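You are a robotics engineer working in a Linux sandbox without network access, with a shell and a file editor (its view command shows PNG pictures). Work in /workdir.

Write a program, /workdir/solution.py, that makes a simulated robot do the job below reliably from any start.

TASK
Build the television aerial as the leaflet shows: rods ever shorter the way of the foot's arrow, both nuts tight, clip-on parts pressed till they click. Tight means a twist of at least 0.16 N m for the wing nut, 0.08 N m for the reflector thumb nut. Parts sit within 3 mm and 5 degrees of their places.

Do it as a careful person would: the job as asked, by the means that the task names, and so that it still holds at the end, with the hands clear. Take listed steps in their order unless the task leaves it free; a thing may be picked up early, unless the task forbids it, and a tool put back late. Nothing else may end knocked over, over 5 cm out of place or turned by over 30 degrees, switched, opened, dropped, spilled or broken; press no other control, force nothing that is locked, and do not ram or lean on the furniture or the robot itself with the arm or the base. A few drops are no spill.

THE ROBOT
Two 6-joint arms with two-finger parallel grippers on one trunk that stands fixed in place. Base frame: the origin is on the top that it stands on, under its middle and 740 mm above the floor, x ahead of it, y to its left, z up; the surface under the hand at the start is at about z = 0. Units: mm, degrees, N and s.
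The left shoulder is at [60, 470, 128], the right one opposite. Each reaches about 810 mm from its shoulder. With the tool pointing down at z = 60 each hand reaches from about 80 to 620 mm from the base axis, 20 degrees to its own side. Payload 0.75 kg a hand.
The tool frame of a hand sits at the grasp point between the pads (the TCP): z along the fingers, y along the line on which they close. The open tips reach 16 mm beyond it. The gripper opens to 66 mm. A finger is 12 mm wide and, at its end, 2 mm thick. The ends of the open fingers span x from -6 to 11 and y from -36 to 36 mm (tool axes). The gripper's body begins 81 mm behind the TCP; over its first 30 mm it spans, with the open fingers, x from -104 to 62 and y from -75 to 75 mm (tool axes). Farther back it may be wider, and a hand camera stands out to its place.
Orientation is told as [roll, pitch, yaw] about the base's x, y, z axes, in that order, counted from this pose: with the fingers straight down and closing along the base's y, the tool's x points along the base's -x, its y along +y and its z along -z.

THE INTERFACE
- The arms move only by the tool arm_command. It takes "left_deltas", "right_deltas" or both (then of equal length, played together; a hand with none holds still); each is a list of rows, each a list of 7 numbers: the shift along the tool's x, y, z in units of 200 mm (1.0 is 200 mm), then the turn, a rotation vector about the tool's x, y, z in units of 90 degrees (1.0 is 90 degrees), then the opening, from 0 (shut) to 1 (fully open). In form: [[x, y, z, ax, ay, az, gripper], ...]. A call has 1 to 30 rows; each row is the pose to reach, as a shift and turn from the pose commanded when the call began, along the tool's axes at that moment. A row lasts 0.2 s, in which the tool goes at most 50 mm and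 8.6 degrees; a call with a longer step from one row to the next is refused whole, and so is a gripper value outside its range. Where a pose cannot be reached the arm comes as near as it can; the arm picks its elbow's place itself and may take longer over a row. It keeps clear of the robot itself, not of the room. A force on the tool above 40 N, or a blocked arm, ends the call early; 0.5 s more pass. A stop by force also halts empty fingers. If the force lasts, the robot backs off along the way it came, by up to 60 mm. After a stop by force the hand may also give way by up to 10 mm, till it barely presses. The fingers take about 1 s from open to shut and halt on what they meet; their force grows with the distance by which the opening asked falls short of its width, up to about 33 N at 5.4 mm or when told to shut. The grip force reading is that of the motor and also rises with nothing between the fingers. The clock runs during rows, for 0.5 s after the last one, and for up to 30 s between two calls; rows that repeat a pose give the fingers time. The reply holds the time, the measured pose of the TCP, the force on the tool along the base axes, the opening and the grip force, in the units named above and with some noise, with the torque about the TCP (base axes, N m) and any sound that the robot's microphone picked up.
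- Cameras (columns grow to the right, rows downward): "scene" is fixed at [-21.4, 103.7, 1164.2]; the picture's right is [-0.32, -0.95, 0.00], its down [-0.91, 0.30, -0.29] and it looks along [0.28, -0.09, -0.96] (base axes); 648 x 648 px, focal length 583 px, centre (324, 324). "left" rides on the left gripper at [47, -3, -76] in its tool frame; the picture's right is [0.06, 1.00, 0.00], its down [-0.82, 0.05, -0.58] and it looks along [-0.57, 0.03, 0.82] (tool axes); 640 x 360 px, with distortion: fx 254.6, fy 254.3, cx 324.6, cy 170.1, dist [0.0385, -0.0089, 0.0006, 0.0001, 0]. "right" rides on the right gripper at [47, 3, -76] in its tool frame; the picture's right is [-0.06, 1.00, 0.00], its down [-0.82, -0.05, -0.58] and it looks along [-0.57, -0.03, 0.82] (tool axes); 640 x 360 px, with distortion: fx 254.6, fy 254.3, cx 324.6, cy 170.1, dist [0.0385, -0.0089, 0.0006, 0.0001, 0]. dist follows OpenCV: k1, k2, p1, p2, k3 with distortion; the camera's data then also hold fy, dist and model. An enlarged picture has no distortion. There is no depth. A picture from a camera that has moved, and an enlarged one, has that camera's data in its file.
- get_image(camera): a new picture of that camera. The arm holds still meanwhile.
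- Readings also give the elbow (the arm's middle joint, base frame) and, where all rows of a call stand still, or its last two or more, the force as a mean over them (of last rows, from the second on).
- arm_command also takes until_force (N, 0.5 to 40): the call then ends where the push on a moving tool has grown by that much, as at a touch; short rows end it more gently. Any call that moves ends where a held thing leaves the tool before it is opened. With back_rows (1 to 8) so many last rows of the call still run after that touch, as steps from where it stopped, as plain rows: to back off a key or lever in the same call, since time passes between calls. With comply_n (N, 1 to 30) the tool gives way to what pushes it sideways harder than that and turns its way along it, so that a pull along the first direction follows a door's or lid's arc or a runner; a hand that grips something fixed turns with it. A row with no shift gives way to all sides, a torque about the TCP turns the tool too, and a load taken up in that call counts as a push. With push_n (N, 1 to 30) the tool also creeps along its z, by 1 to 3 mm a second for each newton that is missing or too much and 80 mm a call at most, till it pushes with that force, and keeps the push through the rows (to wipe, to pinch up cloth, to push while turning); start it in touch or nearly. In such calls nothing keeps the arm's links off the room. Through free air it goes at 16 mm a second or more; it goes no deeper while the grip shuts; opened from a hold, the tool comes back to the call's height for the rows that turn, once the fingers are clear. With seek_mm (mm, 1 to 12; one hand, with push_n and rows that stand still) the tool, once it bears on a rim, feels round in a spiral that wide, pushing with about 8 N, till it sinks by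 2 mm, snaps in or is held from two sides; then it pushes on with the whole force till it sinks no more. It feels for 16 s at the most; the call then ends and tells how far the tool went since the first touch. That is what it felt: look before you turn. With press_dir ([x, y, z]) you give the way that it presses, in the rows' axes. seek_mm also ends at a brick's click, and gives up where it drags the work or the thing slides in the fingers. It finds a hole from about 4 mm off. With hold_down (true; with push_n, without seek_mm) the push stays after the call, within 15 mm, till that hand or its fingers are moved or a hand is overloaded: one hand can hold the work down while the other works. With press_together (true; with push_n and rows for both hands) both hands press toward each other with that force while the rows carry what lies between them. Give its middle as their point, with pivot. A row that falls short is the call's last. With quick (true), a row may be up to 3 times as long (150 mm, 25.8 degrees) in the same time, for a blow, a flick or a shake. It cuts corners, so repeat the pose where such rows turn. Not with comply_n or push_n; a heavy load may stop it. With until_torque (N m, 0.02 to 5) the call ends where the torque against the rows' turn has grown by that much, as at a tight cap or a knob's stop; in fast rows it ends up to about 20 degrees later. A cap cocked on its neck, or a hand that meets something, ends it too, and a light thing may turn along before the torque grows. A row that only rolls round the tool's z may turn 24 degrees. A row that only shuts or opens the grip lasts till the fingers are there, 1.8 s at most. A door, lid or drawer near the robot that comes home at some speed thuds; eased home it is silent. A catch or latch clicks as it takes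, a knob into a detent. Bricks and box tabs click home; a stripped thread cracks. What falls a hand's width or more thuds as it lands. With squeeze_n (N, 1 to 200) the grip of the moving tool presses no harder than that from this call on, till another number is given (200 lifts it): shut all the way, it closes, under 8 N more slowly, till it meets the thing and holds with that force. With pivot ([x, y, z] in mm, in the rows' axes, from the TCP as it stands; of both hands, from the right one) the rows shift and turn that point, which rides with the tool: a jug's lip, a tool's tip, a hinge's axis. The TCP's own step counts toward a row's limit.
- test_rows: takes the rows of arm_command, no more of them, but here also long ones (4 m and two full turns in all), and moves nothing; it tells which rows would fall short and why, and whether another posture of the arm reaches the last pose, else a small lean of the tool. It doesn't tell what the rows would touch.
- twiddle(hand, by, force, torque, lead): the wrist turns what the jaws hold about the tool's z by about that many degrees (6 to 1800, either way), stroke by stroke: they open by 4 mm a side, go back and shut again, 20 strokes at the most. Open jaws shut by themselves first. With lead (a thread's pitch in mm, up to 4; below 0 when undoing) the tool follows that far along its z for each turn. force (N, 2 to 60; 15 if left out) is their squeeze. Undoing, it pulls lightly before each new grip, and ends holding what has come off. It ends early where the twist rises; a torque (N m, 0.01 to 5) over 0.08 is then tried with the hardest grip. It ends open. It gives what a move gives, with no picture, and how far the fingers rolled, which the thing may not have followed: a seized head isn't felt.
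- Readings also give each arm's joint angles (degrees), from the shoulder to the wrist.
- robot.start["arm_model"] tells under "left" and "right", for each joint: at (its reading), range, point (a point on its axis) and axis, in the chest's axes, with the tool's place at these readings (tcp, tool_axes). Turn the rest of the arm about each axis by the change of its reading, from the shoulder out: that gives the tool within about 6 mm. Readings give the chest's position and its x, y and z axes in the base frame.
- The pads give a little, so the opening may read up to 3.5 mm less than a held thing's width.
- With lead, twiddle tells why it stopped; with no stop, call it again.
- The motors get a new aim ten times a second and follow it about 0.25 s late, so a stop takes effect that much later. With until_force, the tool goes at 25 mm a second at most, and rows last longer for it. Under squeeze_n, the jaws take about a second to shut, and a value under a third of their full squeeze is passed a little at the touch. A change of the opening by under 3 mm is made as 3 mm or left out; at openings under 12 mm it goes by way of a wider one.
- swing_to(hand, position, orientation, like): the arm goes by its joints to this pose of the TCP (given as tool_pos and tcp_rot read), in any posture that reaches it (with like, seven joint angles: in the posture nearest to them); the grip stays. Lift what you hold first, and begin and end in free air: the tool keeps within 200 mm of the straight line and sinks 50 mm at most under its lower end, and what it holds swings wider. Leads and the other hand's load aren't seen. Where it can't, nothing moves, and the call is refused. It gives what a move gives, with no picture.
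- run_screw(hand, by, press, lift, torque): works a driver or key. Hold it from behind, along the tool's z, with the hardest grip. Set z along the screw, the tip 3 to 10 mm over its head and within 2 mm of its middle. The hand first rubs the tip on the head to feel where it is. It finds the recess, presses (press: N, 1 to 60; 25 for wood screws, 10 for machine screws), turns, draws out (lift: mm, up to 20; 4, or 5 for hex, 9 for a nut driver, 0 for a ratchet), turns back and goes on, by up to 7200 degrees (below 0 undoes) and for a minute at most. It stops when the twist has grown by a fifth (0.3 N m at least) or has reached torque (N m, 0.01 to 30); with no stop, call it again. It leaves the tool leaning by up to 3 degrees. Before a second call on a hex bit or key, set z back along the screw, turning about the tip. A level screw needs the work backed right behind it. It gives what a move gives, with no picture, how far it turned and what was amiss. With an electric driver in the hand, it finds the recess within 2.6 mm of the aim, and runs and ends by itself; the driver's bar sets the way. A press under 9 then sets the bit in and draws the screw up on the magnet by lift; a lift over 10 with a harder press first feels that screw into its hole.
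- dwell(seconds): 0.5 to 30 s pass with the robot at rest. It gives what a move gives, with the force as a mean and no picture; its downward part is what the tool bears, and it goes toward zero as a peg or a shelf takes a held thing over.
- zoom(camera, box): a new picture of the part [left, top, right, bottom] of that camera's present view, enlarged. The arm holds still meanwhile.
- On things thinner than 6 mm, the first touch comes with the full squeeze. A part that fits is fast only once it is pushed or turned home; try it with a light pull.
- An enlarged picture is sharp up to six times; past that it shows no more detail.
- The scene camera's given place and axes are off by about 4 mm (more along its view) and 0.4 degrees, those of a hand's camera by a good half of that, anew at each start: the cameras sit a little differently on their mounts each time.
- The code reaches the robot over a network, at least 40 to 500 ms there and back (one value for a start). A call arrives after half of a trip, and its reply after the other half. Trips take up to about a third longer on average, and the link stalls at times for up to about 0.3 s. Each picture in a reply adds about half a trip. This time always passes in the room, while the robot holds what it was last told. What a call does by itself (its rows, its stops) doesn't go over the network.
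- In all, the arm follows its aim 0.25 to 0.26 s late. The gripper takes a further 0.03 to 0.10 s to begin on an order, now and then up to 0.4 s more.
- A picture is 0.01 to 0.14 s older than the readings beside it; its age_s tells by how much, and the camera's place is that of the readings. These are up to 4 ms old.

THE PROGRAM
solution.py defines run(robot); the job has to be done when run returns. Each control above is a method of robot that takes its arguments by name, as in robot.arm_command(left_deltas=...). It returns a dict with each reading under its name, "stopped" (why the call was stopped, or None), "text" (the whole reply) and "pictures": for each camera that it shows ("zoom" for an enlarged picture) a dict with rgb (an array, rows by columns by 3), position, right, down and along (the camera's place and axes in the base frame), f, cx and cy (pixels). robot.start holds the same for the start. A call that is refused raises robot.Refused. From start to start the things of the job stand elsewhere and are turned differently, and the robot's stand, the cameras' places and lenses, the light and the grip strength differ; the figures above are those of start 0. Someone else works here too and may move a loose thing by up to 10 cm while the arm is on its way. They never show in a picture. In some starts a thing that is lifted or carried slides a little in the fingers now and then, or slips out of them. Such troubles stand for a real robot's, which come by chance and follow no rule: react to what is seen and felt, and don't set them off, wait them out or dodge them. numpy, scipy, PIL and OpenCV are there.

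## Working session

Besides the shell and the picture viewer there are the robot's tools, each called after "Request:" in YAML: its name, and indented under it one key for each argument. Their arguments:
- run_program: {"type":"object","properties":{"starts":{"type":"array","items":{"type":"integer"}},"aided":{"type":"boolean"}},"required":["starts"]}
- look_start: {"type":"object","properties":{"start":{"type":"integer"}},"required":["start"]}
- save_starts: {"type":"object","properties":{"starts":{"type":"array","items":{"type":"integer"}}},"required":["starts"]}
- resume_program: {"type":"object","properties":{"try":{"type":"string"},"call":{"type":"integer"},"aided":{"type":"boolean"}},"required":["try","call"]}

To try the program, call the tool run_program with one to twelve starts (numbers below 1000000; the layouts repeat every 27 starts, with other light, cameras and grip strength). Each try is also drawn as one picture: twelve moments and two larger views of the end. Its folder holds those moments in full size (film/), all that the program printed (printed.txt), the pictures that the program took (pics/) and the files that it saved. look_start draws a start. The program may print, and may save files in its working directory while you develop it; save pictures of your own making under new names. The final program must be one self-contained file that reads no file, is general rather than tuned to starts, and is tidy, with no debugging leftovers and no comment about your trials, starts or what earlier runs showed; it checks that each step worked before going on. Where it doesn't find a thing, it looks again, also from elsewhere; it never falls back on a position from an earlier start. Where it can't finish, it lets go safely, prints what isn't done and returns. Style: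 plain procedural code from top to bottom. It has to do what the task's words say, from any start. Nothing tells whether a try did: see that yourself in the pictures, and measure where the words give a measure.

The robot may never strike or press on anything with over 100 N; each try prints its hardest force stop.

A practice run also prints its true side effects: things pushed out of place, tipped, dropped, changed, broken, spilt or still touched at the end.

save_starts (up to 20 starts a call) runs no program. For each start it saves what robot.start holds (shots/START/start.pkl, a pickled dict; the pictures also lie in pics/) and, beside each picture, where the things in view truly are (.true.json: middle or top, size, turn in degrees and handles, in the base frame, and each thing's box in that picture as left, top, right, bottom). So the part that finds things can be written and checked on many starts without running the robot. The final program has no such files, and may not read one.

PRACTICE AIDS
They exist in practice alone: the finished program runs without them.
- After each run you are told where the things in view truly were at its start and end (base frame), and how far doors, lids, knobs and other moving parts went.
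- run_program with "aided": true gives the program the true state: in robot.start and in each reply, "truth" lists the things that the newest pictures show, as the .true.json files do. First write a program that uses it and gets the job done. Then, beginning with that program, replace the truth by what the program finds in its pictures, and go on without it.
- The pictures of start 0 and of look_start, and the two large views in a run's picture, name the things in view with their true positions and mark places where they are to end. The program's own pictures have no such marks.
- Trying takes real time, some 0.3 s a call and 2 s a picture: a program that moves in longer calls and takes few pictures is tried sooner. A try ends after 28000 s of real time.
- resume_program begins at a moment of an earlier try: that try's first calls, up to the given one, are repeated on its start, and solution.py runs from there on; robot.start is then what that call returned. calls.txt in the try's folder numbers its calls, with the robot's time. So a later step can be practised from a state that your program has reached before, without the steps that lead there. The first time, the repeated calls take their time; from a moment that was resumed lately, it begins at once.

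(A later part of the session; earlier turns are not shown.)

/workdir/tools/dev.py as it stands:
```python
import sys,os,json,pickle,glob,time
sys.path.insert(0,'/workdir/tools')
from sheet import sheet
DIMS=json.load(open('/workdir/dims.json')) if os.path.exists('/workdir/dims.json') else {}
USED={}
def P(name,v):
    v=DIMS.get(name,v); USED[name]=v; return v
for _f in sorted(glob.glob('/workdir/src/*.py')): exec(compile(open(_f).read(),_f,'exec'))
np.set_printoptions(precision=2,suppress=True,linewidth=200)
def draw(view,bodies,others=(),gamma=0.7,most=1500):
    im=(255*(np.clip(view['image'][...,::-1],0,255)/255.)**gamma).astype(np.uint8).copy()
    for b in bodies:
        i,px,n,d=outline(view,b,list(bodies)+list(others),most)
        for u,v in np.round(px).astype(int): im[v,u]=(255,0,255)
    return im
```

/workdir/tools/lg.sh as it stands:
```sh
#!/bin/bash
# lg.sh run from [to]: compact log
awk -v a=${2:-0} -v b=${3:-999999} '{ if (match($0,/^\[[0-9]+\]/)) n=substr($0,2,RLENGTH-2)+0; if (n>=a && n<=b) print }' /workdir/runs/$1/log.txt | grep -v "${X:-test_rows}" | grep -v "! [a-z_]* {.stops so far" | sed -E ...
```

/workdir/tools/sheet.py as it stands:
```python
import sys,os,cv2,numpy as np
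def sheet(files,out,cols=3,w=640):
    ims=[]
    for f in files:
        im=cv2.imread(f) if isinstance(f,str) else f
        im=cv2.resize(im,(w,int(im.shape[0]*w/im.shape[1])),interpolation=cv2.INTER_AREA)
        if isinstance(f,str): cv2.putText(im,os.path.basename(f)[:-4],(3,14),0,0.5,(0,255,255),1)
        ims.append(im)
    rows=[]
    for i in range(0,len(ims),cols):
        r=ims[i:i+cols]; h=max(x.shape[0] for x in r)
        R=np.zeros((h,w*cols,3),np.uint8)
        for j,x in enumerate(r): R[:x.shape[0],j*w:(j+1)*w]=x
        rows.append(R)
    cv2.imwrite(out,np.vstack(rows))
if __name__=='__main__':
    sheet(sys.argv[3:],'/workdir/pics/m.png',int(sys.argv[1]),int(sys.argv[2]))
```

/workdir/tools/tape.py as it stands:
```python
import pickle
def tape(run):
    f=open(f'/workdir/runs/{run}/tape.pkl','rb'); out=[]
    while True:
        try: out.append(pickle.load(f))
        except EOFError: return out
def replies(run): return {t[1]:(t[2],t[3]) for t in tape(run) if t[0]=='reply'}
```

```bash
cd /workdir && cat src/89_fasten* src/90_job*; cat exp/x1.py
```

```text
# ---------------------------------------------------------------- pressing home and screwing down

CLICKING = ("mast", "dipole", "lid", "cap", *RODS)
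NUTS = {"wing nut": 0.8, "thumb nut": 0.7}   # the pitch of each one's thread
# For turning a nut or pushing on a part: how high over its place the fingertips start, and how far apart they are.
TOUCHES = {"wing nut": (3.5, 46), "thumb nut": (6.5, 23), "mast": (101, 24), "boom": (4, 56), "dipole": (12, 4),
           "lid": (8, 26), "cap": (23, 4), **{colour: (18, 4) for colour in RODS}}


def bearing(hand, newtons):
    """What to add to the joints' command so that the fingertips bear straight down with that force."""
    poses = pose_for(hand, ARM[hand]["q"] + np.vstack([np.zeros(6), np.eye(6)]))
    heights = poses[:, 2] @ np.r_[PAD, 1]
    return newtons * (heights[0] - heights[1:]) * np.degrees(np.degrees(0.001)) / STIFFNESS


def clicks_due(name):
    """How many clicks are still to come in this step: its part's own, and one for each part that has popped off."""
    return (name in CLICKING) + RIG["heard"].count("pop") - RIG["heard"].count("snap")


def press(hand, name):
    """Bears down ever harder till there is a click, and eases off to a light touch, lest the part be pulled off again.

    With the part in the fingers it stops short of the force limit, and of pushing them down along the part."""
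    arm, due, top = ARM[hand], clicks_due(name), pad_point(hand)[2]
    touching = command_for(hand, arm["q"], np.tanh(30 * bearing(hand, 1)))
    for newtons in range(6, 31 if arm["held"] else 39, 4):
        if clicks_due(name) < due or arm["held"] and (np.linalg.norm(arm["force"]) > 29 or top - pad_point(hand)[2] > 8):
            break
        play(hand, [touching + bearing(hand, newtons + rise) for rise in (-2, 0, 0)])
    arm["goal"] = arm["q"]
    play(hand, list(np.linspace(arm["sent"], touching, 4)[1:]))


def swivelled(hand, q, degrees, point):
    """The posture with the hand rolled clockwise, in which the wrist keeps a point of the tool where it is at q."""
    rolled = q + np.eye(6)[5] * SIDE[hand] * degrees
    at = pose_for(hand, np.vstack([q, rolled, rolled + np.eye(6)[3:5]]))[:, :3] @ np.r_[point, 1]
    rolled[3:5] += np.linalg.lstsq((at[2:] - at[1]).T, at[0] - at[1])[0]
    return rolled


def swivel(hand, degrees, point, newtons=0):
    """Rolls the hand about a point between its pads, bearing down meanwhile; shoulder and elbow stay as they are."""
    arm = ARM[hand]
    postures = [swivelled(hand, arm["goal"], angle, point) for angle in np.linspace(0, degrees, int(abs(degrees) / 16) + 2)[1:]]
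    ahead, arm["goal"] = arm["sent"] - arm["goal"], postures[-1]
    commands = [q + ahead + bearing(hand, newtons) for q in postures]
    play(hand, commands + ([postures[-1] + ahead] if newtons else []), quick=True)


def touching_poses(name, stroke):
    """Hands and poses of the tool over a fitted part's place from which it can roll through the stroke, the best first."""
    height, opening = TOUCHES[name]
    place, obstacles, any_way = place_of(name), standing(name) + fixtures(), name in ROUND or opening < 10
    wings = np.degrees(rotvec(inv(place) @ WORLD[name]["T"])[2]) if name in NUTS else 90
    yaws = range(0, 360, 15) if any_way else wings + np.array([0, 180, -12, 12, 168, 192])
    leans = [(0, 0), *itertools.product(range(4, 25 if any_way else 9, 4), range(0, 360, 30))]
    holds = np.array([pose(height * EZ, rot(rot(EZ, azimuth) @ EX, lean) @ rot(EZ, yaw) @ FINGERS_DOWN) @ pose(-PAD)
                      for lean, azimuth in leans for yaw in yaws])
    rolls = pose(PAD) @ joint_turn(2, np.linspace(0, stroke, 7)) @ pose(-PAD)
    strokes = holds[:, None] @ rolls
    slant = np.degrees(np.arccos(-holds[:, 2, 2])) + 100 * np.abs(strokes[:, :, 2, 1]).max(1)
    options = []
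    for hand in HANDS:
        qs = joints_for(hand, place @ strokes)
        room = np.minimum(joint_room(qs).min(1), joint_room(joints_for(hand, drawn_back(place @ holds))))
        costs = slant + np.maximum(12 - room, 0) + np.linalg.norm(pad_point(hand) - place[:3, 3]) / 15
        reached = (room > 0.5) & (np.abs(qs[:, -1, 5] - qs[:, 0, 5]) < stroke + 30)
        options += [(costs[i], hand, i) for i in np.flatnonzero(reached)]
    for _, hand, i in sorted(options):
        if all(hand_fits(hand, place @ T, opening, obstacles, 1.0, 3) for T in strokes[i, [0, 6, 3, 1, 5, 2, 4]]):
            yield hand, holds[i]


def reach_part(name, stroke):
    """Brings a hand's fingertips round a nut or over a part, while the other hand watches. Gives that hand, or None."""
    height, opening = TOUCHES[name]
    for hand, hold in itertools.islice(touching_poses(name, stroke), 8):
        set_fingers(hand, min(max(opening, 23), ARM[hand]["opening"]))
        if try_travel(hand, drawn_back(place_of(name) @ hold), 100):
            aim, tool = apply(place_of(name), height * EZ), place_of(name) @ hold
            set_fingers(hand, max(opening, 23))
            ARM[hand]["among"] = opening
            coming = finger_bodies(tool, FULL_WIDTH) + [body_at(tool, TURNING_PALM)]
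            station(OTHER[hand], aim, [WORLD[name], WORLD[STEPS[name][0]]], coming)
            observe(close_views(aim), search=4)
            set_fingers(hand, opening)
            settle(hand, place_of(name) @ hold, (2, 2, 1.5) if name in NUTS else (1.3, 1.3, 3))
            return hand
    return None


def seat_height(name):
    return WORLD[name]["seat"][2, 3] - STEPS[name][1][2]


def turn_nut(name, degrees, stroke, pace, squeeze, firm):
    """Turns a nut stroke by stroke, by so many degrees or till the twist has been firm in two grips out of three.

    Gives the twist in N m that it has borne in two of the last grips."""
    hand, point, angle, peaks = reach_part(name, stroke), PAD - 4 * EZ, 0, [0, 0, 0]
    if hand is None:
        raise Trouble(f"no hand can turn the {name}")
    arm, body, opening = ARM[hand], WORLD[name], TOUCHES[name][1]
    while degrees > 0 and np.median(peaks[-3:]) < firm:
        set_fingers(hand, opening, squeeze_n=200)
        if angle > stroke - 24:
            swivel(hand, -angle, point)
            angle = 0
        if np.abs(settle(hand, pose_for(hand, arm["goal"]), (2.5, 2.5, 1.7))).max() > 2.8:
            break
        set_fingers(hand, 0, squeeze_n=squeeze)
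        peaks.append(0)
        while angle < stroke and peaks[-1] < firm and 8 < arm["width"] < 19:
            step = min(pace if peaks[-2] < firm else 12, stroke - angle)
            swivel(hand, step, point, 4 * (seat_height(name) > STEPS[name][3] - 3))
            angle, degrees, peaks[-1] = angle + step, degrees - step, max(peaks[-1], -arm["torque"] @ arm["T"][:3, 2])
            height = max(seat_height(name) - NUTS[name] * step / 360, 0)
            body["seat"] = pose(STEPS[name][1] + height * EZ, body["seat"][:3, :3] @ rot(EZ, -step))
        if not 8 < arm["width"] < 19:
            break
    let_go(hand, opening)
    return sorted(peaks[-6:])[-2]


def best_start(name, views, starts, mm, degrees):
    """Fits a part that is on the aerial from each of these poses on, and keeps the one that the views bear out best."""
    body, results = WORLD[name], []
    for start in starts:
        body["T"] = start
        fit(views, [body], [body], [tie(None, body, mm, degrees)], WORLD.values(), rounds=(10, 6, 4), most=120)
        results.append(dict(body))
    body.update(max(results, key=lambda result: result["support"] * min(result["seen"] / 60, 1)))


def measure_seat(name, astray):
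    """Measures how a part that has been put on stands to its place; one that may be astray is sought further round it."""
    body, parent = WORLD[name], WORLD[STEPS[name][0]]
    views = close_views(apply(place_of(name), STEPS[name][3] * EZ))
    body["T"] = parent["T"] @ body["seat"]
    observe(views, name, search=4)
    seated, yaws = parent["T"] @ pose(STEPS[name][1], body["seat"][:3, :3]), range(0, 180, 15) if name == "wing nut" else [0]
    starts = [body["T"]] + [seated @ pose(height * EZ, rot(EZ, yaw)) for yaw in yaws for height in (0, 2.5, 5)]
    best_start(name, views, starts, 1.2, (2, 2, 8))
    if astray and body["support"] < 0.7:
        dice, tilt = np.random.default_rng(len(POOR_EYES)), min(12, 400 / body["shape"]["radius"])
        starts = [body["T"]] + [seated @ pose((x, 0, 1)) for x in range(-36, 37, 2)]
        starts += [seated @ pose(dice.uniform(0, STEPS[name][3] + 2) * EZ) @ small_pose(
            dice.normal(size=6) * [3, 3, 0, tilt, tilt, 60 if name == "wing nut" else tilt]) for _ in range(60)]
        best_start(name, views, starts, 6, 15)
    body["seat"] = inv(parent["T"]) @ body["T"]
    observe(views, name)
    body["seat"] = inv(parent["T"]) @ body["T"]
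    return inv(place_of(name)) @ like_before(name, body["T"], place_of(name))


def look_again_at(name):
    for hand in HANDS:
        station(hand, apply(place_of(name), STEPS[name][3] * EZ), [WORLD[name], WORLD[STEPS[name][0]]])
    return measure_seat(name, True)


def found_on_aerial(name):
    """Looks for a lost part round its place on the aerial."""
    if STEPS[name][0] not in FITTED:
        return False
    WORLD[name] = body_at(place_of(name), SHAPES[name], seat=pose(STEPS[name][1]))
    FITTED.append(name)
    try:
        look_again_at(name)
    finally:
        FITTED.remove(name)
        body = WORLD.pop(name)
    points = apply(body["T"], body["shape"]["probes"])
    if body["support"] > 0.6 and all(depth_outside(SHAPES[n], apply(inv(WORLD[n]["T"]), points)).min() > -2 for n in FITTED):
        WORLD[name] = body
    return name in WORLD


def sits_well(name, error, highest):
    body, askew = WORLD[name], np.degrees(np.linalg.norm(rotvec(error)[:2 if STEPS[name][2] < 180 else 3]))
    return (body["support"] > 0.55 and np.hypot(*error[:2, 3]) < 2.4 and error[2, 3] < highest
            and askew < 4 + 50 / body["shape"]["radius"])


def check_seat(name, highest):
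    """Gives how high a part sits over its place. If that is too high, or it is askew or gone, it counts as loose again."""
    body, seat = WORLD[name], WORLD[name]["seat"]
    error = measure_seat(name, False)
    if not sits_well(name, error, highest):
        body["seat"] = seat
        take_stock()
        error = look_again_at(name)
    if sits_well(name, error, highest):
        return error[2, 3]
    FITTED.remove(name)
    if body["support"] <= 0.55:
        WORLD[name] = body_at(laid_down(body["T"], body["shape"], middle(body) + EZ), body["shape"])
    raise Trouble(f"the {name} does not sit in its place")


def tighten(name):
    """The thumb nut is run down in long, light strokes that lean past the reflector, and then made tight in short ones."""
    entry, height = STEPS[name][3], seat_height(name)
    if name == "wing nut":
        tight = turn_nut(name, 3600, 180, 45, 200, 0.36) > 0.3
    else:
        if height > 0.7:
            turn_nut(name, 360 * (height + 0.3) / NUTS[name], 80, 80, 12, np.inf)
            height = check_seat(name, entry + 1)
        tight = height < 1.0 and turn_nut(name, 360, 32, 16, 200, 0.2) > 0.145
    if check_seat(name, entry + 1) > 1.0 or not tight:
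        raise Trouble(f"the {name} is not tight")


def press_home(name):
    """While a click is due, pushes from above on the step's part, and then on those that may have popped off."""
    for part in [name, name] + FITTED[-2::-1] * ("pop" in RIG["heard"]):
        if clicks_due(name) > 0 and part in TOUCHES and part not in NUTS and (hand := reach_part(part, 0)):
            move(hand, shifted(pose_for(hand, ARM[hand]["goal"]), -8 * EZ), 1.5, free=False)
            press(hand, name)
            let_go(hand, TOUCHES[part][1])
            set_fingers(hand, max(TOUCHES[part][1], 23))
    if name in CLICKING and RIG["heard"].rfind("snap") <= RIG["heard"].rfind("pop"):
        FITTED.remove(name)
        raise Trouble(f"the {name} does not click")


def fit_part(name):
    """Fetches the part, puts it into its place and checks that it sits there."""
    stop = fetch(name, True)
    hand, entry = stop["hold"]["hand"], STEPS[name][3]
    turn = round(np.degrees(rotvec(inv(place_of(name)) @ stop["T"])[2]) / 30) * 30
    forget_trim(hand)
    travel(hand, beside_place(hand, turn))
    check_grip(hand)
    watch(hand, turn)
    lower_into_place(hand, turn, entry - 0.75 if name in NUTS else 2.8 if name in RODS else 4.0)
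    if name in CLICKING and name not in SOFT:
        press(hand, name)
    height = offset(name, turn)[2, 3] if name in NUTS else 0
    seat = pose(STEPS[name][1] + height * EZ, rot(EZ, turn if name in ("boom", "wing nut") else 0))
    FITTED.append(name)
    WORLD[name].update(seat=seat, group="aerial")
    let_go(hand, stop["opening"])
    check_seat(name, entry + 1 if name in NUTS else 4.0 if name in CLICKING else 2.0)


# ---------------------------------------------------------------- the job

def attempt(what, step, *arguments):
    """Tells whether the step has worked; if not, prints why."""
    try:
        step(*arguments)
    except Exception as trouble:
        print(f"{what}: {trouble}")
        return False
    return True


def set_down_here(hand):
    """The last resort: lowers what is held till it stands on something, and lets go."""
    arm = ARM[hand]
    if arm["held"]:
        body = WORLD[arm["held"]]
        things, drop = standing() + fixtures(), 0.0
        while drop < lowest(body) and clearance([body_at(shifted(body["T"], -drop * EZ), body["shape"])], things, 1) >= 1:
            drop += 2
        attempt("setting down", farthest_move, hand, -drop * EZ, 3.0)
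        let_go(hand, arm["width"] + 10)


def empty_hands():
    for hand in HANDS:
        if not any(attempt("putting back", empty_hand, hand) for _ in range(3)):
            attempt("letting go", set_down_here, hand)


def do_step(name, tries):
    """One step of the leaflet; after a try that has not worked, it begins with a look at the whole bench."""
    if tries:
        take_stock()
    else:
        RIG["heard"] = ""
    if name not in FITTED:
        for other in shut_in_by(name) if tries < 3 else ():
            put_aside(other)
        fit_part(name)
    if name in NUTS:
        tighten(name)
    press_home(name)


def build():
    """Goes through the leaflet's steps, each till it has worked. Gives the parts that are not done."""
    to_do = list(STEPS)
    while to_do:
        for tries in range(12):
            if attempt(to_do[0], do_step, to_do[0], tries):
                break
            empty_hands()
        else:
            break
        to_do.pop(0)
    return to_do


def prepare():
    WORLD.clear()
    survey()
    search(list(STEPS))


def run(robot):
    connect(robot)
    to_do = build() if any(attempt("survey", prepare) for _ in range(3)) else list(STEPS)
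    for hand in HANDS:
        attempt("going to rest", rest, hand)
    print("Not done: " + ", ".join(to_do) if to_do else "The aerial is built.")
DEV["most"] = 2
```

```bash
cd /workdir && cat exp/harness.py; cat tools/replay.py; cat tools/mk.sh; ls tools; ls runs/053_start21 | head -50; cat runs/053_start21/printed.txt
```

```text
# ================= development harness (not part of the final program)
import pickle, time, traceback, os, json, sys, functools
np.set_printoptions(precision=2, suppress=True, linewidth=200)
DEV = {"n": 0, "pic": 0}
LOG = open("log.txt", "w", buffering=1)
def log(*a): print(f"[{DEV['n']}]", *a, file=LOG)
TAPE = open("tape.pkl", "wb")
def keep(x): pickle.dump(x, TAPE); TAPE.flush()
def state():
    return dict(n=DEV["n"], world={k: {a: b for a, b in v.items() if a != "shape"} for k, v in WORLD.items()}, arm=ARM, scene={"T": SCENE["T"]},
                light=LIGHT, rejected=REJECTED, fitted=FITTED, heard=RIG['heard'], poor=POOR_EYES, shunned=SHUNNED)
_zoom, _make_view = zoom, make_view
def zoom(camera, box): r = _zoom(camera, box); r["call"] = DEV["n"]; return r
def make_view(picture, camera): return dict(_make_view(picture, camera), call=picture.get("call"))
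class Proxy:
    def __init__(s, robot): s.r = robot; s.start = robot.start; s.Refused = robot.Refused
    def __getattr__(s, name):
        def call(**k):
            DEV["n"] += 1
            try: r = getattr(s.r, name)(**k)
            except s.Refused as x: keep(("reply", DEV["n"], name, None)); log("   ! refused", name, str(x)[:150]); raise
            keep(("reply", DEV["n"], name, {a: b for a, b in r.items() if a not in ("pictures", "text")}))
            if name not in ("zoom", "get_image"):
                extra = {a: b for a, b in r.items() if not a.startswith(("left_", "right_", "chest", "left joints", "right joints", "every")) and a not in ("text", "pictures", "clock", "truth") and b}
                if extra: log("   !", name, str(extra)[:90 if name == "test_rows" else 600])
                DEV["text"] = r["text"]
            return r
        return call
def checkpoint(label):
    pickle.dump(dict(state(), scene=SCENE), open(f"ck_{label}.pkl".replace(" ", "_"), "wb"))
    log("checkpoint", label)
def restore(path, robot):
    d = pickle.load(open(path, "rb")); RIG["robot"] = robot
    WORLD.clear(); WORLD.update({k: dict(v, shape=SHAPES[k]) for k, v in d["world"].items()})
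    for h in HANDS: ARM[h].clear(); ARM[h].update({"among": None, "hold": None, **d["arm"][h]})
    SCENE.update(d["scene"]); LIGHT.update(d["light"]); REJECTED[:] = d["rejected"]; FITTED[:] = d["fitted"]; DEV["n"] = d["n"]; RIG["heard"] = d.get("heard", ""); POOR_EYES[:] = d.get("poor", [])
def drawn(view, bodies):
    im = (255 * (np.clip(view["image"][..., ::-1], 0, 255) / 255.) ** 0.7).astype(np.uint8).copy()
    for b in bodies:
        if shows(view, b):
            for u, v in np.round(outline(view, b, list(WORLD.values()), 1200)[1]).astype(int): im[v, u] = (255, 0, 255)
    return im
def brief(v):
    if isinstance(v, np.ndarray) and v.shape == (4, 4): return f"T{v[:3,3].round(1)}"
    if isinstance(v, dict) and "last" in v: return f"leg({brief(v['from'])} -> {brief(v['to'])} last {v['last']})"
    if isinstance(v, dict) and "opening" in v:
        T = v["T"] @ v["hold"]["T"]
        return f"{v['hold']['hand']} w{v['hold']['width']}/{v['opening']:.0f} at {v['T'][:3,3].round()} lean {np.degrees(np.arccos(-T[2,2])):.0f} up {v['T'][2,2]:.1f} out {v['out'][2]:.0f} q{joint_room(joints_for(v['hold']['hand'], T)):.0f}"
    if isinstance(v, dict): return "{..}"
    if isinstance(v, (list, tuple)) and len(v) and isinstance(v[0], (dict, np.ndarray)): return f"[{len(v)}]"
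    return str(np.round(v, 2) if isinstance(v, (float, np.ndarray)) else v)
def traced(name):
    f = globals()[name]
    def g(*a, **k):
        if name == "search" and not in_doubt(a[0]): return
        if name in ("inspect", "search", "plan", "take_stock", "reach_part", "do_step"): keep(("enter", DEV["n"], name, a, state()))
        log(">", name, *map(brief, [in_doubt(a[0])] if name == "search" else a), *(f"{x}={brief(y)}" for x, y in k.items()))
        try: r = f(*a, **k)
        except Trouble as e: log("<", name, "TROUBLE", e); raise
        if r is not None: log("<", name, brief(r))
        return r
    globals()[name] = g
_observe = observe
def observe(views, loose=None, search=0.0):
    for b in WORLD.values(): b["seen"] = 0
    old = {k: b["T"] for k, b in WORLD.items()}; tools = {h: ARM[h]["T"] for h in HANDS}; grips = {h: ARM[h].get("grip") for h in HANDS}
    keep(("observe", DEV["n"], [(v.get("call"), {a: v["camera"][a] for a in ("T", "hand", "q")}) for v in views], loose, search, state()))
    DEV["tried"] = []; weakest = _observe(views, loose, search)
    hands = sorted({v["camera"]["hand"] for v in views})
    log("  observe", f"Q{weakest:.2f}", "/".join(DEV["tried"]) if len(DEV["tried"]) > 1 else "", " ".join(f"{h} d{ARM[h]['T'][:3,3]-tools[h][:3,3]}/{gap(tools[h],ARM[h]['T'])[1]:.1f}" for h in hands),
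        " ".join(f"{k}:{b['support']:.2f}x{b['seen']}" for k, b in WORLD.items() if b["seen"] and (k == loose or k in FITTED and len(hands) == 2 or any(k == ARM[h]["held"] for h in hands))),
        f"moved {middle(WORLD[loose])-apply(old[loose],SHAPES[loose]['centre'])}/{gap(old[loose],WORLD[loose]['T'])[1]:.1f}" if loose else "")
    for h in hands:
        if ARM[h]["held"]:
            n = ARM[h]["held"]; e = ARM[h]["grip"] @ ARM[h]["hold"]["T"]
            log("     grip", apply(e, PAD) - PAD, np.degrees(rotvec(e)), "width", ARM[h]["width"])
    ims = [cv2.resize(drawn(v, WORLD.values()), (640, 358)) for v in views][:4]
    ims += [ims[0] * 0] * (len(ims) % 2)
    cv2.imwrite(f"o{DEV['n']:04d}.jpg", np.vstack([np.hstack(ims[i:i + 2]) for i in range(0, len(ims), 2)]))
    return weakest
_supports = supports
def supports(*a): r = _supports(*a); DEV["tried"].append(f"{100 * min(r):.0f}"); return r
_settle = settle
def settle(hand, T, within, free=True):
    n = DEV["n"]; r = _settle(hand, T, within, free)
    if DEV["n"] > n: log("  settle", DEV["n"] - n, "calls, miss", r, f"{gap(T, ARM[hand]['T'])[1]:.1f} bias", ARM[hand]["bias"], "F", ARM[hand]["force"])
    return r
_recognise = recognise
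def recognise(views, name, *a, **k):
    r = _recognise(views, name, *a, **k)
    if r and k.get("also"): log("  recognise", name, {x: round(float(r[x]), 2) for x in ("score", "support", "colour", "shown")}, "off", np.round(gap(r["T"], k["also"][0]), 1))
    return r
_offset = offset
def offset(name, turn):
    r = _offset(name, turn); log("  offset", name, r[:3, 3], np.degrees(rotvec(r))); return r
def finish():
    checkpoint("end")
    log("cpu", round(time.process_time())); print("calls", DEV["n"], "cpu", round(time.process_time()))
for _n in "inspect search plan pick_up put_down put_aside take_stock let_go lower_into_place press turn_nut reach_part do_step explored_route found_on_aerial".split(): traced(_n)
_travel_to_any = travel_to_any
def travel_to_any(hand, poses):
    r = _travel_to_any(hand, poses)
    if not r: log("  NOWHERE", sys._getframe(1).f_code.co_name, hand)
    return r
_measure_seat = measure_seat
def measure_seat(name, astray):
    r = _measure_seat(name, astray); log("  SEAT", name, astray, r[:3, 3], np.degrees(rotvec(r)), f"{WORLD[name]['support']:.2f}"); return r
_follow_aerial = follow_aerial
def follow_aerial(view):
    T = WORLD["foot"]["T"]; _follow_aerial(view); log("  AERIAL moved", np.round(gap(T, WORLD["foot"]["T"]), 1), f"{WORLD['foot']['matched']:.2f}")
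_play = play
def play(hand, commands, **options):
    _play(hand, commands, **options)
    who = sys._getframe(1).f_code.co_name; a = ARM[hand]
    if who == "press": log("    press F", a["force"], "z", pad_point(hand).round(1), "w", a["width"])
    if who == "swivel" and a["opening"] == 0: DEV.setdefault("tw", []).append(f"{-a['torque'] @ a['T'][:3, 2]:.2f}"); DEV["w"] = a["width"]
    if who == "swivel" and a["opening"] > 0 and len(DEV.get("tw", [])) > 17: log("    twist", *DEV.pop("tw"), "pad", pad_point(hand).round(1), DEV["w"])
_let_go = let_go
def let_go(hand, opening):
    if DEV.get("tw"): log("    twist", *DEV.pop("tw"), "pad", pad_point(hand).round(1))
    _let_go(hand, opening)
def attempt(what, step, *arguments):
    try:
        step(*arguments)
    except Exception as trouble:
        log("FAILED", what, trouble); print(f"[{DEV['n']}] {what}: {trouble}")
        if not isinstance(trouble, Trouble): traceback.print_exc(limit=-2); traceback.print_exc(file=LOG)
        DEV["fails"] = DEV.get("fails", 0) + 1; checkpoint(f"fail{DEV['fails']}")
        if DEV["fails"] > DEV.get("most", 9): raise KeyboardInterrupt
        return False
    if step in (do_step, prepare) and not (what == 'survey' and len(FITTED) > 1): checkpoint(what); DEV.setdefault("done", []).append(what)
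    if what == DEV.get("last"): raise KeyboardInterrupt
    return True
_run = run
def run(robot):
    global connect, prepare, do_step
    if os.path.exists("/workdir/resume.txt"):
        connect = lambda robot: restore(open("/workdir/resume.txt").read().strip(), robot)
        prepare = lambda: empty_hands()
        step = do_step
        do_step = lambda name, tries: None if name in FITTED and not (name in NUTS and name == FITTED[-1] and (tries or DEV.get("retighten"))) else step(name, tries)
    try: _run(Proxy(robot))
    except KeyboardInterrupt: print("given up after", FITTED[-1])
    finish()
from dev import *
def load_ck(path):
    d = pickle.load(open(path, "rb"))
    WORLD.clear(); WORLD.update({k: dict(v, shape=SHAPES[k]) for k, v in d["world"].items()})
    for h in HANDS: ARM[h].clear(); ARM[h].update(d["arm"][h])
    SCENE.update(d["scene"]); LIGHT.update(d["light"]); REJECTED[:] = d["rejected"]; FITTED[:] = d["fitted"]
def load_pic(f):
    j=json.load(open(f[:-4]+'.json')); j['rgb']=cv2.imread(f)[...,::-1]; return j
COL={'mast':(0,255,255),'foot':(0,255,0),'boom':(255,0,255)}
def big(view,box,k,bodies=None,gamma=0.55):
    x0,y0,x1,y1=box
    im=(255*(np.clip(view['image'][y0:y1,x0:x1,::-1],0,255)/255.)**gamma).astype(np.uint8)
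    im=cv2.resize(im,None,fx=k,fy=k,interpolation=cv2.INTER_CUBIC)
    for n,b in WORLD.items():
        if bodies is not None and n not in bodies or not shows(view,b): continue
        for u,v in outline(view,b,list(WORLD.values()),3000)[1]:
            cv2.circle(im,(int((u-x0+.5)*k),int((v-y0+.5)*k)),1,COL.get(n,(0,0,255)),-1)
    return im

def pic_of(run,call):
    """the picture taken by this call"""
    zs=[int(l.split()[0]) for l in open(f'/workdir/runs/{run}/calls.txt') if l.split()[-1] in('zoom','get_image')]
    fs=sorted((f for f in glob.glob(f'/workdir/runs/{run}/pics/*.png') if not os.path.basename(f).startswith('000_')),key=lambda f:int(os.path.basename(f).split('_')[0]))
    assert len(zs)==len(fs),(len(zs),len(fs))
    return load_pic(fs[zs.index(call)])

from tape import tape, replies
def load_state(d):
    WORLD.clear(); WORLD.update({k: dict(v, shape=SHAPES[k]) for k, v in d["world"].items()})
    for h in HANDS: ARM[h].clear(); ARM[h].update(d["arm"][h])
    SCENE.update(d["scene"]); LIGHT.update(d["light"]); REJECTED[:] = d["rejected"]; FITTED[:] = d["fitted"]; POOR_EYES[:] = d["poor"]; SHUNNED.update(d["shunned"])
def at_enter(run,n,fn):
    t=[t for t in tape(run) if t[0]=='enter' and t[1]<=n and t[2]==fn][-1]; load_state(t[4]); return t[3]
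def at_observe(run,n,k=0):
    ts=[t for t in tape(run) if t[0]=='observe' and t[1]==n]; t=ts[k]; load_state(t[5]); cams={}; views=[]
    for call,c in t[2]:
        cam=cams.setdefault(c['hand'],dict(c)); views.append(dict(make_view(pic_of(run,call),cam),blind=blind_spots(cam)))
    return views,t[3],t[4]
import dev
def no_guard(): dev.guard_allows=lambda *a: True
#!/bin/bash
# mk.sh args...: mock runs on two cores
cd /workdir; rm -f /tmp/mock/out_*; printf '%s\n' "$@" | xargs -P 2 -I{} sh -c 'python tools/mock.py {} > /tmp/mock/out_{} 2>&1'; for a in "$@"; do cut -c1-330 /tmp/mock/out_$a; done
ba.py
build.py
dev.py
drift.py
ds.py
ds2.py
ds3.py
ed.py
fit005.py
lg.sh
mk.sh
mock.py
ortho.py
replay.py
resurvey.py
sheet.py
start1.py
stats.py
survey.py
t_.py
tape.py
wing.py
calls.txt
ck_end.pkl
ck_fail1.pkl
ck_fail2.pkl
ck_fail3.pkl
ck_survey.pkl
film
film.png
log.txt
o0067.jpg
o0094.jpg
o0118.jpg
o0159.jpg
o0187.jpg
pics
printed.txt
solution.py
tape.pkl
[97] mast: the left arm was stopped: stopped in row 7 (left hand): the force on the tool passed its limit at 48 N (the readings are from after the stop); the commanded pose is now the measured one
[141] mast: there is no way to take the mast
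[190] mast: the left arm was stopped: stopped in row 7 (left hand): the force on the tool passed its limit at 50 N (the readings are from after the stop); the commanded pose is now the measured one
given up after foot
calls 190 cpu 56
```

```bash
cd /workdir && W=230 X=zzz tools/lg.sh 053_start21 55 200
```

```text
[60] checkpoint survey
[60] > do_step mast 0
[61] > inspect mast
[67] observe Q0.84 left d[ 1.42 -0.24 0.56]/0.5 mast:0.84x1165 moved [-0.6 -0.5 -0.02]/0.4
[67] recognise mast {'score': 1.1, 'support': 0.82, 'colour': 0.66, 'shown': 1.0} off [1.4 0.5]
[67] observe Q0.84 left d[0.24 0.06 0.24]/0.1 mast:0.84x1164 moved [-0.31 0.21 -0.67]/0.5
[67] < inspect True
[68] ! test_rows {'left hand would fall short': "row 11, 12 (row 11: the arm would meet the robot's body; s
[69] ! test_rows {'left hand would fall short': "row 12 (row 12: the arm would meet the robot's body; short
[70] ! test_rows {'left hand would fall short': "row 12 (row 12: the arm would meet the robot's body; short
[71] ! test_rows {'left hand would fall short': "row 11, 12 (row 11: the arm would meet the robot's body; s
[72] ! test_rows {'left hand would fall short': "row 12 (row 12: the arm would meet the robot's body; short
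[73] ! test_rows {'left hand would fall short': "row 12 (row 12: the arm would meet the robot's body; short
[74] ! test_rows {'left hand would fall short': "row 12 (row 12: the arm would meet the robot's body; short
[75] ! test_rows {'left hand would fall short': "row 12 (row 12: the arm would meet the robot's body; short
[76] ! test_rows {'left hand would fall short': "row 11, 12 (row 11: the arm would meet the robot's body; s
[77] ! test_rows {'left hand would fall short': "row 11, 12 (row 11: the arm would meet the robot's body; s
[78] ! test_rows {'left hand would fall short': "row 11, 12 (row 11: the arm would meet the robot's body; s
[79] ! test_rows {'left hand would fall short': "row 12 (row 12: the arm would meet the robot's body; short
[80] ! test_rows {'left hand would fall short': "row 12 (row 12: the arm would meet the robot's body; short
[81] ! test_rows {'left hand would fall short': "row 11, 12 (row 11: the arm would meet the robot's body; s
[82] ! test_rows {'left hand would fall short': "row 12 (row 12: the arm would meet the robot's body; short
[83] ! test_rows {'left hand would fall short': "row 12 (row 12: the arm would meet the robot's body; short
[84] ! test_rows {'left hand would fall short': "row 12 (row 12: the arm would meet the robot's body; short
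[85] ! test_rows {'left hand would fall short': "row 12 (row 12: the arm would meet the robot's body; short
[86] ! test_rows {'left hand would fall short': "row 11, 12 (row 11: the arm would meet the robot's body; s
[87] ! test_rows {'left hand would fall short': "row 11, 12 (row 11: the arm would meet the robot's body; s
[87] > plan mast True
[88] < plan leg(left w20/28 at [205. 440. 18.] lean 29 up 0.0 out 40 q20 -> left w20/32 at [363. 129. 22.] lean 60 up 1.0 out 1 q28 last True)
[88] > pick_up mast left w20/28 at [205. 440. 18.] lean 29 up 0.0 out 40 q20
[94] observe Q0.88 left d[-0.68 -3.57 3.09]/1.9 mast:0.88x1500 moved [0.88 0.15 1.81]/2.5
[96] settle 1 calls, miss [-0.18 0.32 -0.36] 0.4 bias [ 0.01 0.01 0.06 -0. -0.1 -0. ] F [-0.7 0.6 -1. ]
[97] ! arm_command {'stopped': 'stopped in row 7 (left hand): the force on the tool passed its limit at 48 N (the readings are from after the stop); the commanded pose is now the measured one', 'stops so far': '1, the hardest at 4
[97] < pick_up TROUBLE the left arm was stopped: stopped in row 7 (left hand): the force on the tool passed its limit at 48 N (the readings are from after the stop); the commanded pose is now the measured one
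[97] < do_step TROUBLE the left arm was stopped: stopped in row 7 (left hand): the force on the tool passed its limit at 48 N (the readings are from after the stop); the commanded pose is now the measured one
[97] FAILED mast the left arm was stopped: stopped in row 7 (left hand): the force on the tool passed its limit at 48 N (the readings are from after the stop); the commanded pose is now the measured one
[97] checkpoint fail1
[97] > let_go left 31.7
[99] > do_step mast 1
[99] > take_stock
[110] AERIAL moved [0. 0.] 0.32
[111] > inspect mast
[118] observe Q0.84 left d[-0.5 -2.27 1.81]/0.9 mast:0.84x1479 moved [-0.4 0.65 -1.58]/2.5
[118] recognise mast {'score': 1.14, 'support': 0.81, 'colour': 0.7, 'shown': 1.0} off [1.2 2.9]
[118] observe Q0.84 left d[-0.4 0.03 0.45]/0.2 mast:0.84x1479 moved [ 0.44 -0.41 -0.94]/0.4
[118] < inspect True
[119] ! test_rows {'left hand would fall short': "row 12 (row 12: the arm would meet the robot's body; short
[120] ! test_rows {'left hand would fall short': "row 12 (row 12: the arm would meet the robot's body; short
[121] ! test_rows {'left hand would fall short': "row 11, 12 (row 11: the arm would meet the robot's body; s
[122] ! test_rows {'left hand would fall short': "row 12 (row 12: the arm would meet the robot's body; short
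[123] ! test_rows {'left hand would fall short': "row 12 (row 12: the arm would meet the robot's body; short
[124] ! test_rows {'left hand would fall short': "row 12 (row 12: the arm would meet the robot's body; short
[125] ! test_rows {'left hand would fall short': "row 12 (row 12: the arm would meet the robot's body; short
[126] ! test_rows {'left hand would fall short': "row 12 (row 12: the arm would meet the robot's body; short
[127] ! test_rows {'left hand would fall short': "row 12 (row 12: the arm would meet the robot's body; short
[128] ! test_rows {'left hand would fall short': "row 11, 12 (row 11: the arm would meet the robot's body; s
[129] ! test_rows {'left hand would fall short': "row 12 (row 12: the arm would meet the robot's body; short
[130] ! test_rows {'left hand would fall short': "row 12 (row 12: the arm would meet the robot's body; short
[131] ! test_rows {'left hand would fall short': "row 12 (row 12: the arm would meet the robot's body; short
[132] ! test_rows {'left hand would fall short': "row 12 (row 12: the arm would meet the robot's body; short
[132] > plan mast True
[133] ! test_rows {'left hand would fall short': "row 12 (row 12: the arm would meet the robot's body; short
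[134] ! test_rows {'left hand would fall short': "row 12 (row 12: the arm would meet the robot's body; short
[135] ! test_rows {'left hand would fall short': "row 12 (row 12: the arm would meet the robot's body; short
[136] ! test_rows {'left hand would fall short': "row 12 (row 12: the arm would meet the robot's body; short
[137] ! test_rows {'left hand would fall short': "row 11, 12 (row 11: the arm would meet the robot's body; s
[138] ! test_rows {'left hand would fall short': "row 12 (row 12: the arm would meet the robot's body; short
[139] ! test_rows {'left hand would fall short': "row 12 (row 12: the arm would meet the robot's body; short
[140] ! test_rows {'left hand would fall short': "row 12 (row 12: the arm would meet the robot's body; short
[141] ! test_rows {'left hand would fall short': "row 12 (row 12: the arm would meet the robot's body; short
[141] < do_step TROUBLE there is no way to take the mast
[141] FAILED mast there is no way to take the mast
[141] checkpoint fail2
[141] > do_step mast 2
[141] > take_stock
[152] AERIAL moved [0. 0.] 0.34
[153] > inspect mast
[159] observe Q0.85 left d[ 1.27 -0.22 0.41]/0.5 mast:0.85x1161 moved [-0.5 -0.82 -0.27]/0.8
[159] recognise mast {'score': 1.1, 'support': 0.78, 'colour': 0.67, 'shown': 1.0} off [ 1.6 179. ]
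[159] observe Q0.84 left d[0.36 0.12 0.09]/0.1 mast:0.84x1161 moved [-0.22 0.28 -0.68]/0.4
[159] < inspect True
[160] ! test_rows {'left hand would fall short': "row 11, 12 (row 11: the arm would meet the robot's body; s
[161] ! test_rows {'left hand would fall short': "row 12 (row 12: the arm would meet the robot's body; short
[162] ! test_rows {'left hand would fall short': "row 12 (row 12: the arm would meet the robot's body; short
[163] ! test_rows {'left hand would fall short': "row 12 (row 12: the arm would meet the robot's body; short
[164] ! test_rows {'left hand would fall short': "row 12 (row 12: the arm would meet the robot's body; short
[165] ! test_rows {'left hand would fall short': "row 12 (row 12: the arm would meet the robot's body; short
[166] ! test_rows {'left hand would fall short': "row 12 (row 12: the arm would meet the robot's body; short
[167] ! test_rows {'left hand would fall short': "row 12 (row 12: the arm would meet the robot's body; short
[168] ! test_rows {'left hand would fall short': "row 11, 12 (row 11: the arm would meet the robot's body; s
[169] ! test_rows {'left hand would fall short': "row 11, 12 (row 11: the arm would meet the robot's body; s
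[170] ! test_rows {'left hand would fall short': "row 11, 12 (row 11: the arm would meet the robot's body; s
[171] ! test_rows {'left hand would fall short': "row 12 (row 12: the arm would meet the robot's body; short
[172] ! test_rows {'left hand would fall short': "row 12 (row 12: the arm would meet the robot's body; short
[173] ! test_rows {'left hand would fall short': "row 12 (row 12: the arm would meet the robot's body; short
[174] ! test_rows {'left hand would fall short': "row 12 (row 12: the arm would meet the robot's body; short
[175] ! test_rows {'left hand would fall short': "row 12 (row 12: the arm would meet the robot's body; short
[176] ! test_rows {'left hand would fall short': "row 12 (row 12: the arm would meet the robot's body; short
[177] ! test_rows {'left hand would fall short': "row 12 (row 12: the arm would meet the robot's body; short
[178] ! test_rows {'left hand would fall short': "row 11, 12 (row 11: the arm would meet the robot's body; s
[179] ! test_rows {'left hand would fall short': "row 11, 12 (row 11: the arm would meet the robot's body; s
[179] > plan mast True
[180] ! test_rows {'left hand would fall short': "row 12 (row 12: the arm would meet the robot's body; short
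[181] < plan leg(left w20/28 at [205. 440. 18.] lean 29 up 0.0 out 40 q20 -> left w20/32 at [363. 129. 22.] lean 60 up 1.0 out 1 q28 last True)
[181] > pick_up mast left w20/28 at [205. 440. 18.] lean 29 up 0.0 out 40 q20
[187] observe Q0.88 left d[-0.58 -3.63 3.04]/1.8 mast:0.88x1461 moved [0.9 0.02 1.58]/2.8
[189] settle 1 calls, miss [-0.53 1.46 -1.44] 0.3 bias [-0. 0.03 0.03 0.01 -0.11 -0.01] F [ 0.2 -1.6 -3.3]
[190] ! arm_command {'stopped': 'stopped in row 7 (left hand): the force on the tool passed its limit at 50 N (the readings are from after the stop); the commanded pose is now the measured one', 'stops so far': '2, the hardest at 
[190] < pick_up TROUBLE the left arm was stopped: stopped in row 7 (left hand): the force on the tool passed its limit at 50 N (the readings are from after the stop); the commanded pose is now the measured one
[190] < do_step TROUBLE the left arm was stopped: stopped in row 7 (left hand): the force on the tool passed its limit at 50 N (the readings are from after the stop); the commanded pose is now the measured one
[190] FAILED mast the left arm was stopped: stopped in row 7 (left hand): the force on the tool passed its limit at 50 N (the readings are from after the stop); the commanded pose is now the measured one
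[190] checkpoint fail3
[190] checkpoint end
[190] cpu 56
```

```bash
cd /workdir && ls runs/053_start21/film; cat tools/dev.py; cat tools/tape.py; ls shots/21 shots/21/pics; cat runs/053_start21/calls.txt | sed -n 86,100p | cut -c1-200
```

```text
00_0s.png
01_33s.png
02_44s.png
03_62s.png
04_79s.png
05_100s.png
06_113s.png
07_140s.png
08_159s.png
09_192s.png
10_214s.png
11_239s.png
import sys,os,json,pickle,glob,time
sys.path.insert(0,'/workdir/tools')
from sheet import sheet
DIMS=json.load(open('/workdir/dims.json')) if os.path.exists('/workdir/dims.json') else {}
USED={}
def P(name,v):
    v=DIMS.get(name,v); USED[name]=v; return v
for _f in sorted(glob.glob('/workdir/src/*.py')): exec(compile(open(_f).read(),_f,'exec'))
np.set_printoptions(precision=2,suppress=True,linewidth=200)
def draw(view,bodies,others=(),gamma=0.7,most=1500):
    im=(255*(np.clip(view['image'][...,::-1],0,255)/255.)**gamma).astype(np.uint8).copy()
    for b in bodies:
        i,px,n,d=outline(view,b,list(bodies)+list(others),most)
        for u,v in np.round(px).astype(int): im[v,u]=(255,0,255)
    return im
import pickle
def tape(run):
    f=open(f'/workdir/runs/{run}/tape.pkl','rb'); out=[]
    while True:
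        try: out.append(pickle.load(f))
        except EOFError: return out
def replies(run): return {t[1]:(t[2],t[3]) for t in tape(run) if t[0]=='reply'}
shots/21:
pics
start.pkl

shots/21/pics:
000_left.json
000_left.png
000_left.true.json
000_right.json
000_right.png
000_right.true.json
000_scene.json
000_scene.png
000_scene.true.json
86 140.6 s test_rows
87 140.8 s test_rows
88 141.2 s test_rows
89 142.3 s swing_to
90 148.7 s arm_command
91 152.2 s arm_command
92 152.4 s zoom
93 152.7 s zoom
94 153.0 s zoom
95 155.1 s arm_command
96 158.6 s arm_command
97 160.7 s arm_command
98 161.8 s arm_command
99 165.0 s arm_command
100 166.0 s swing_to
```

View /workdir/runs/053_start21/film.png

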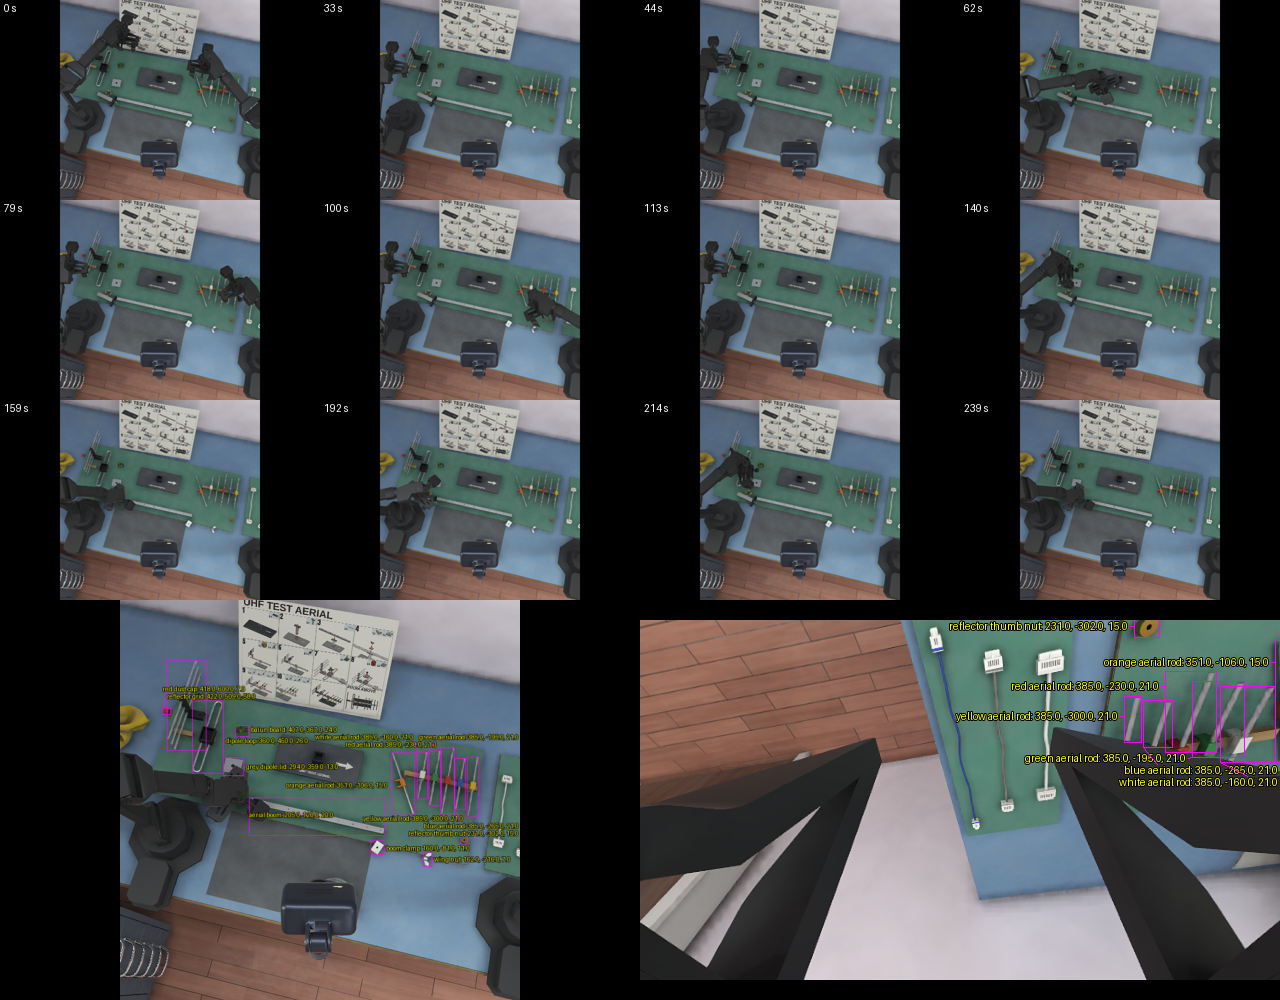

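View /workdir/runs/053_start21/o0094.jpg

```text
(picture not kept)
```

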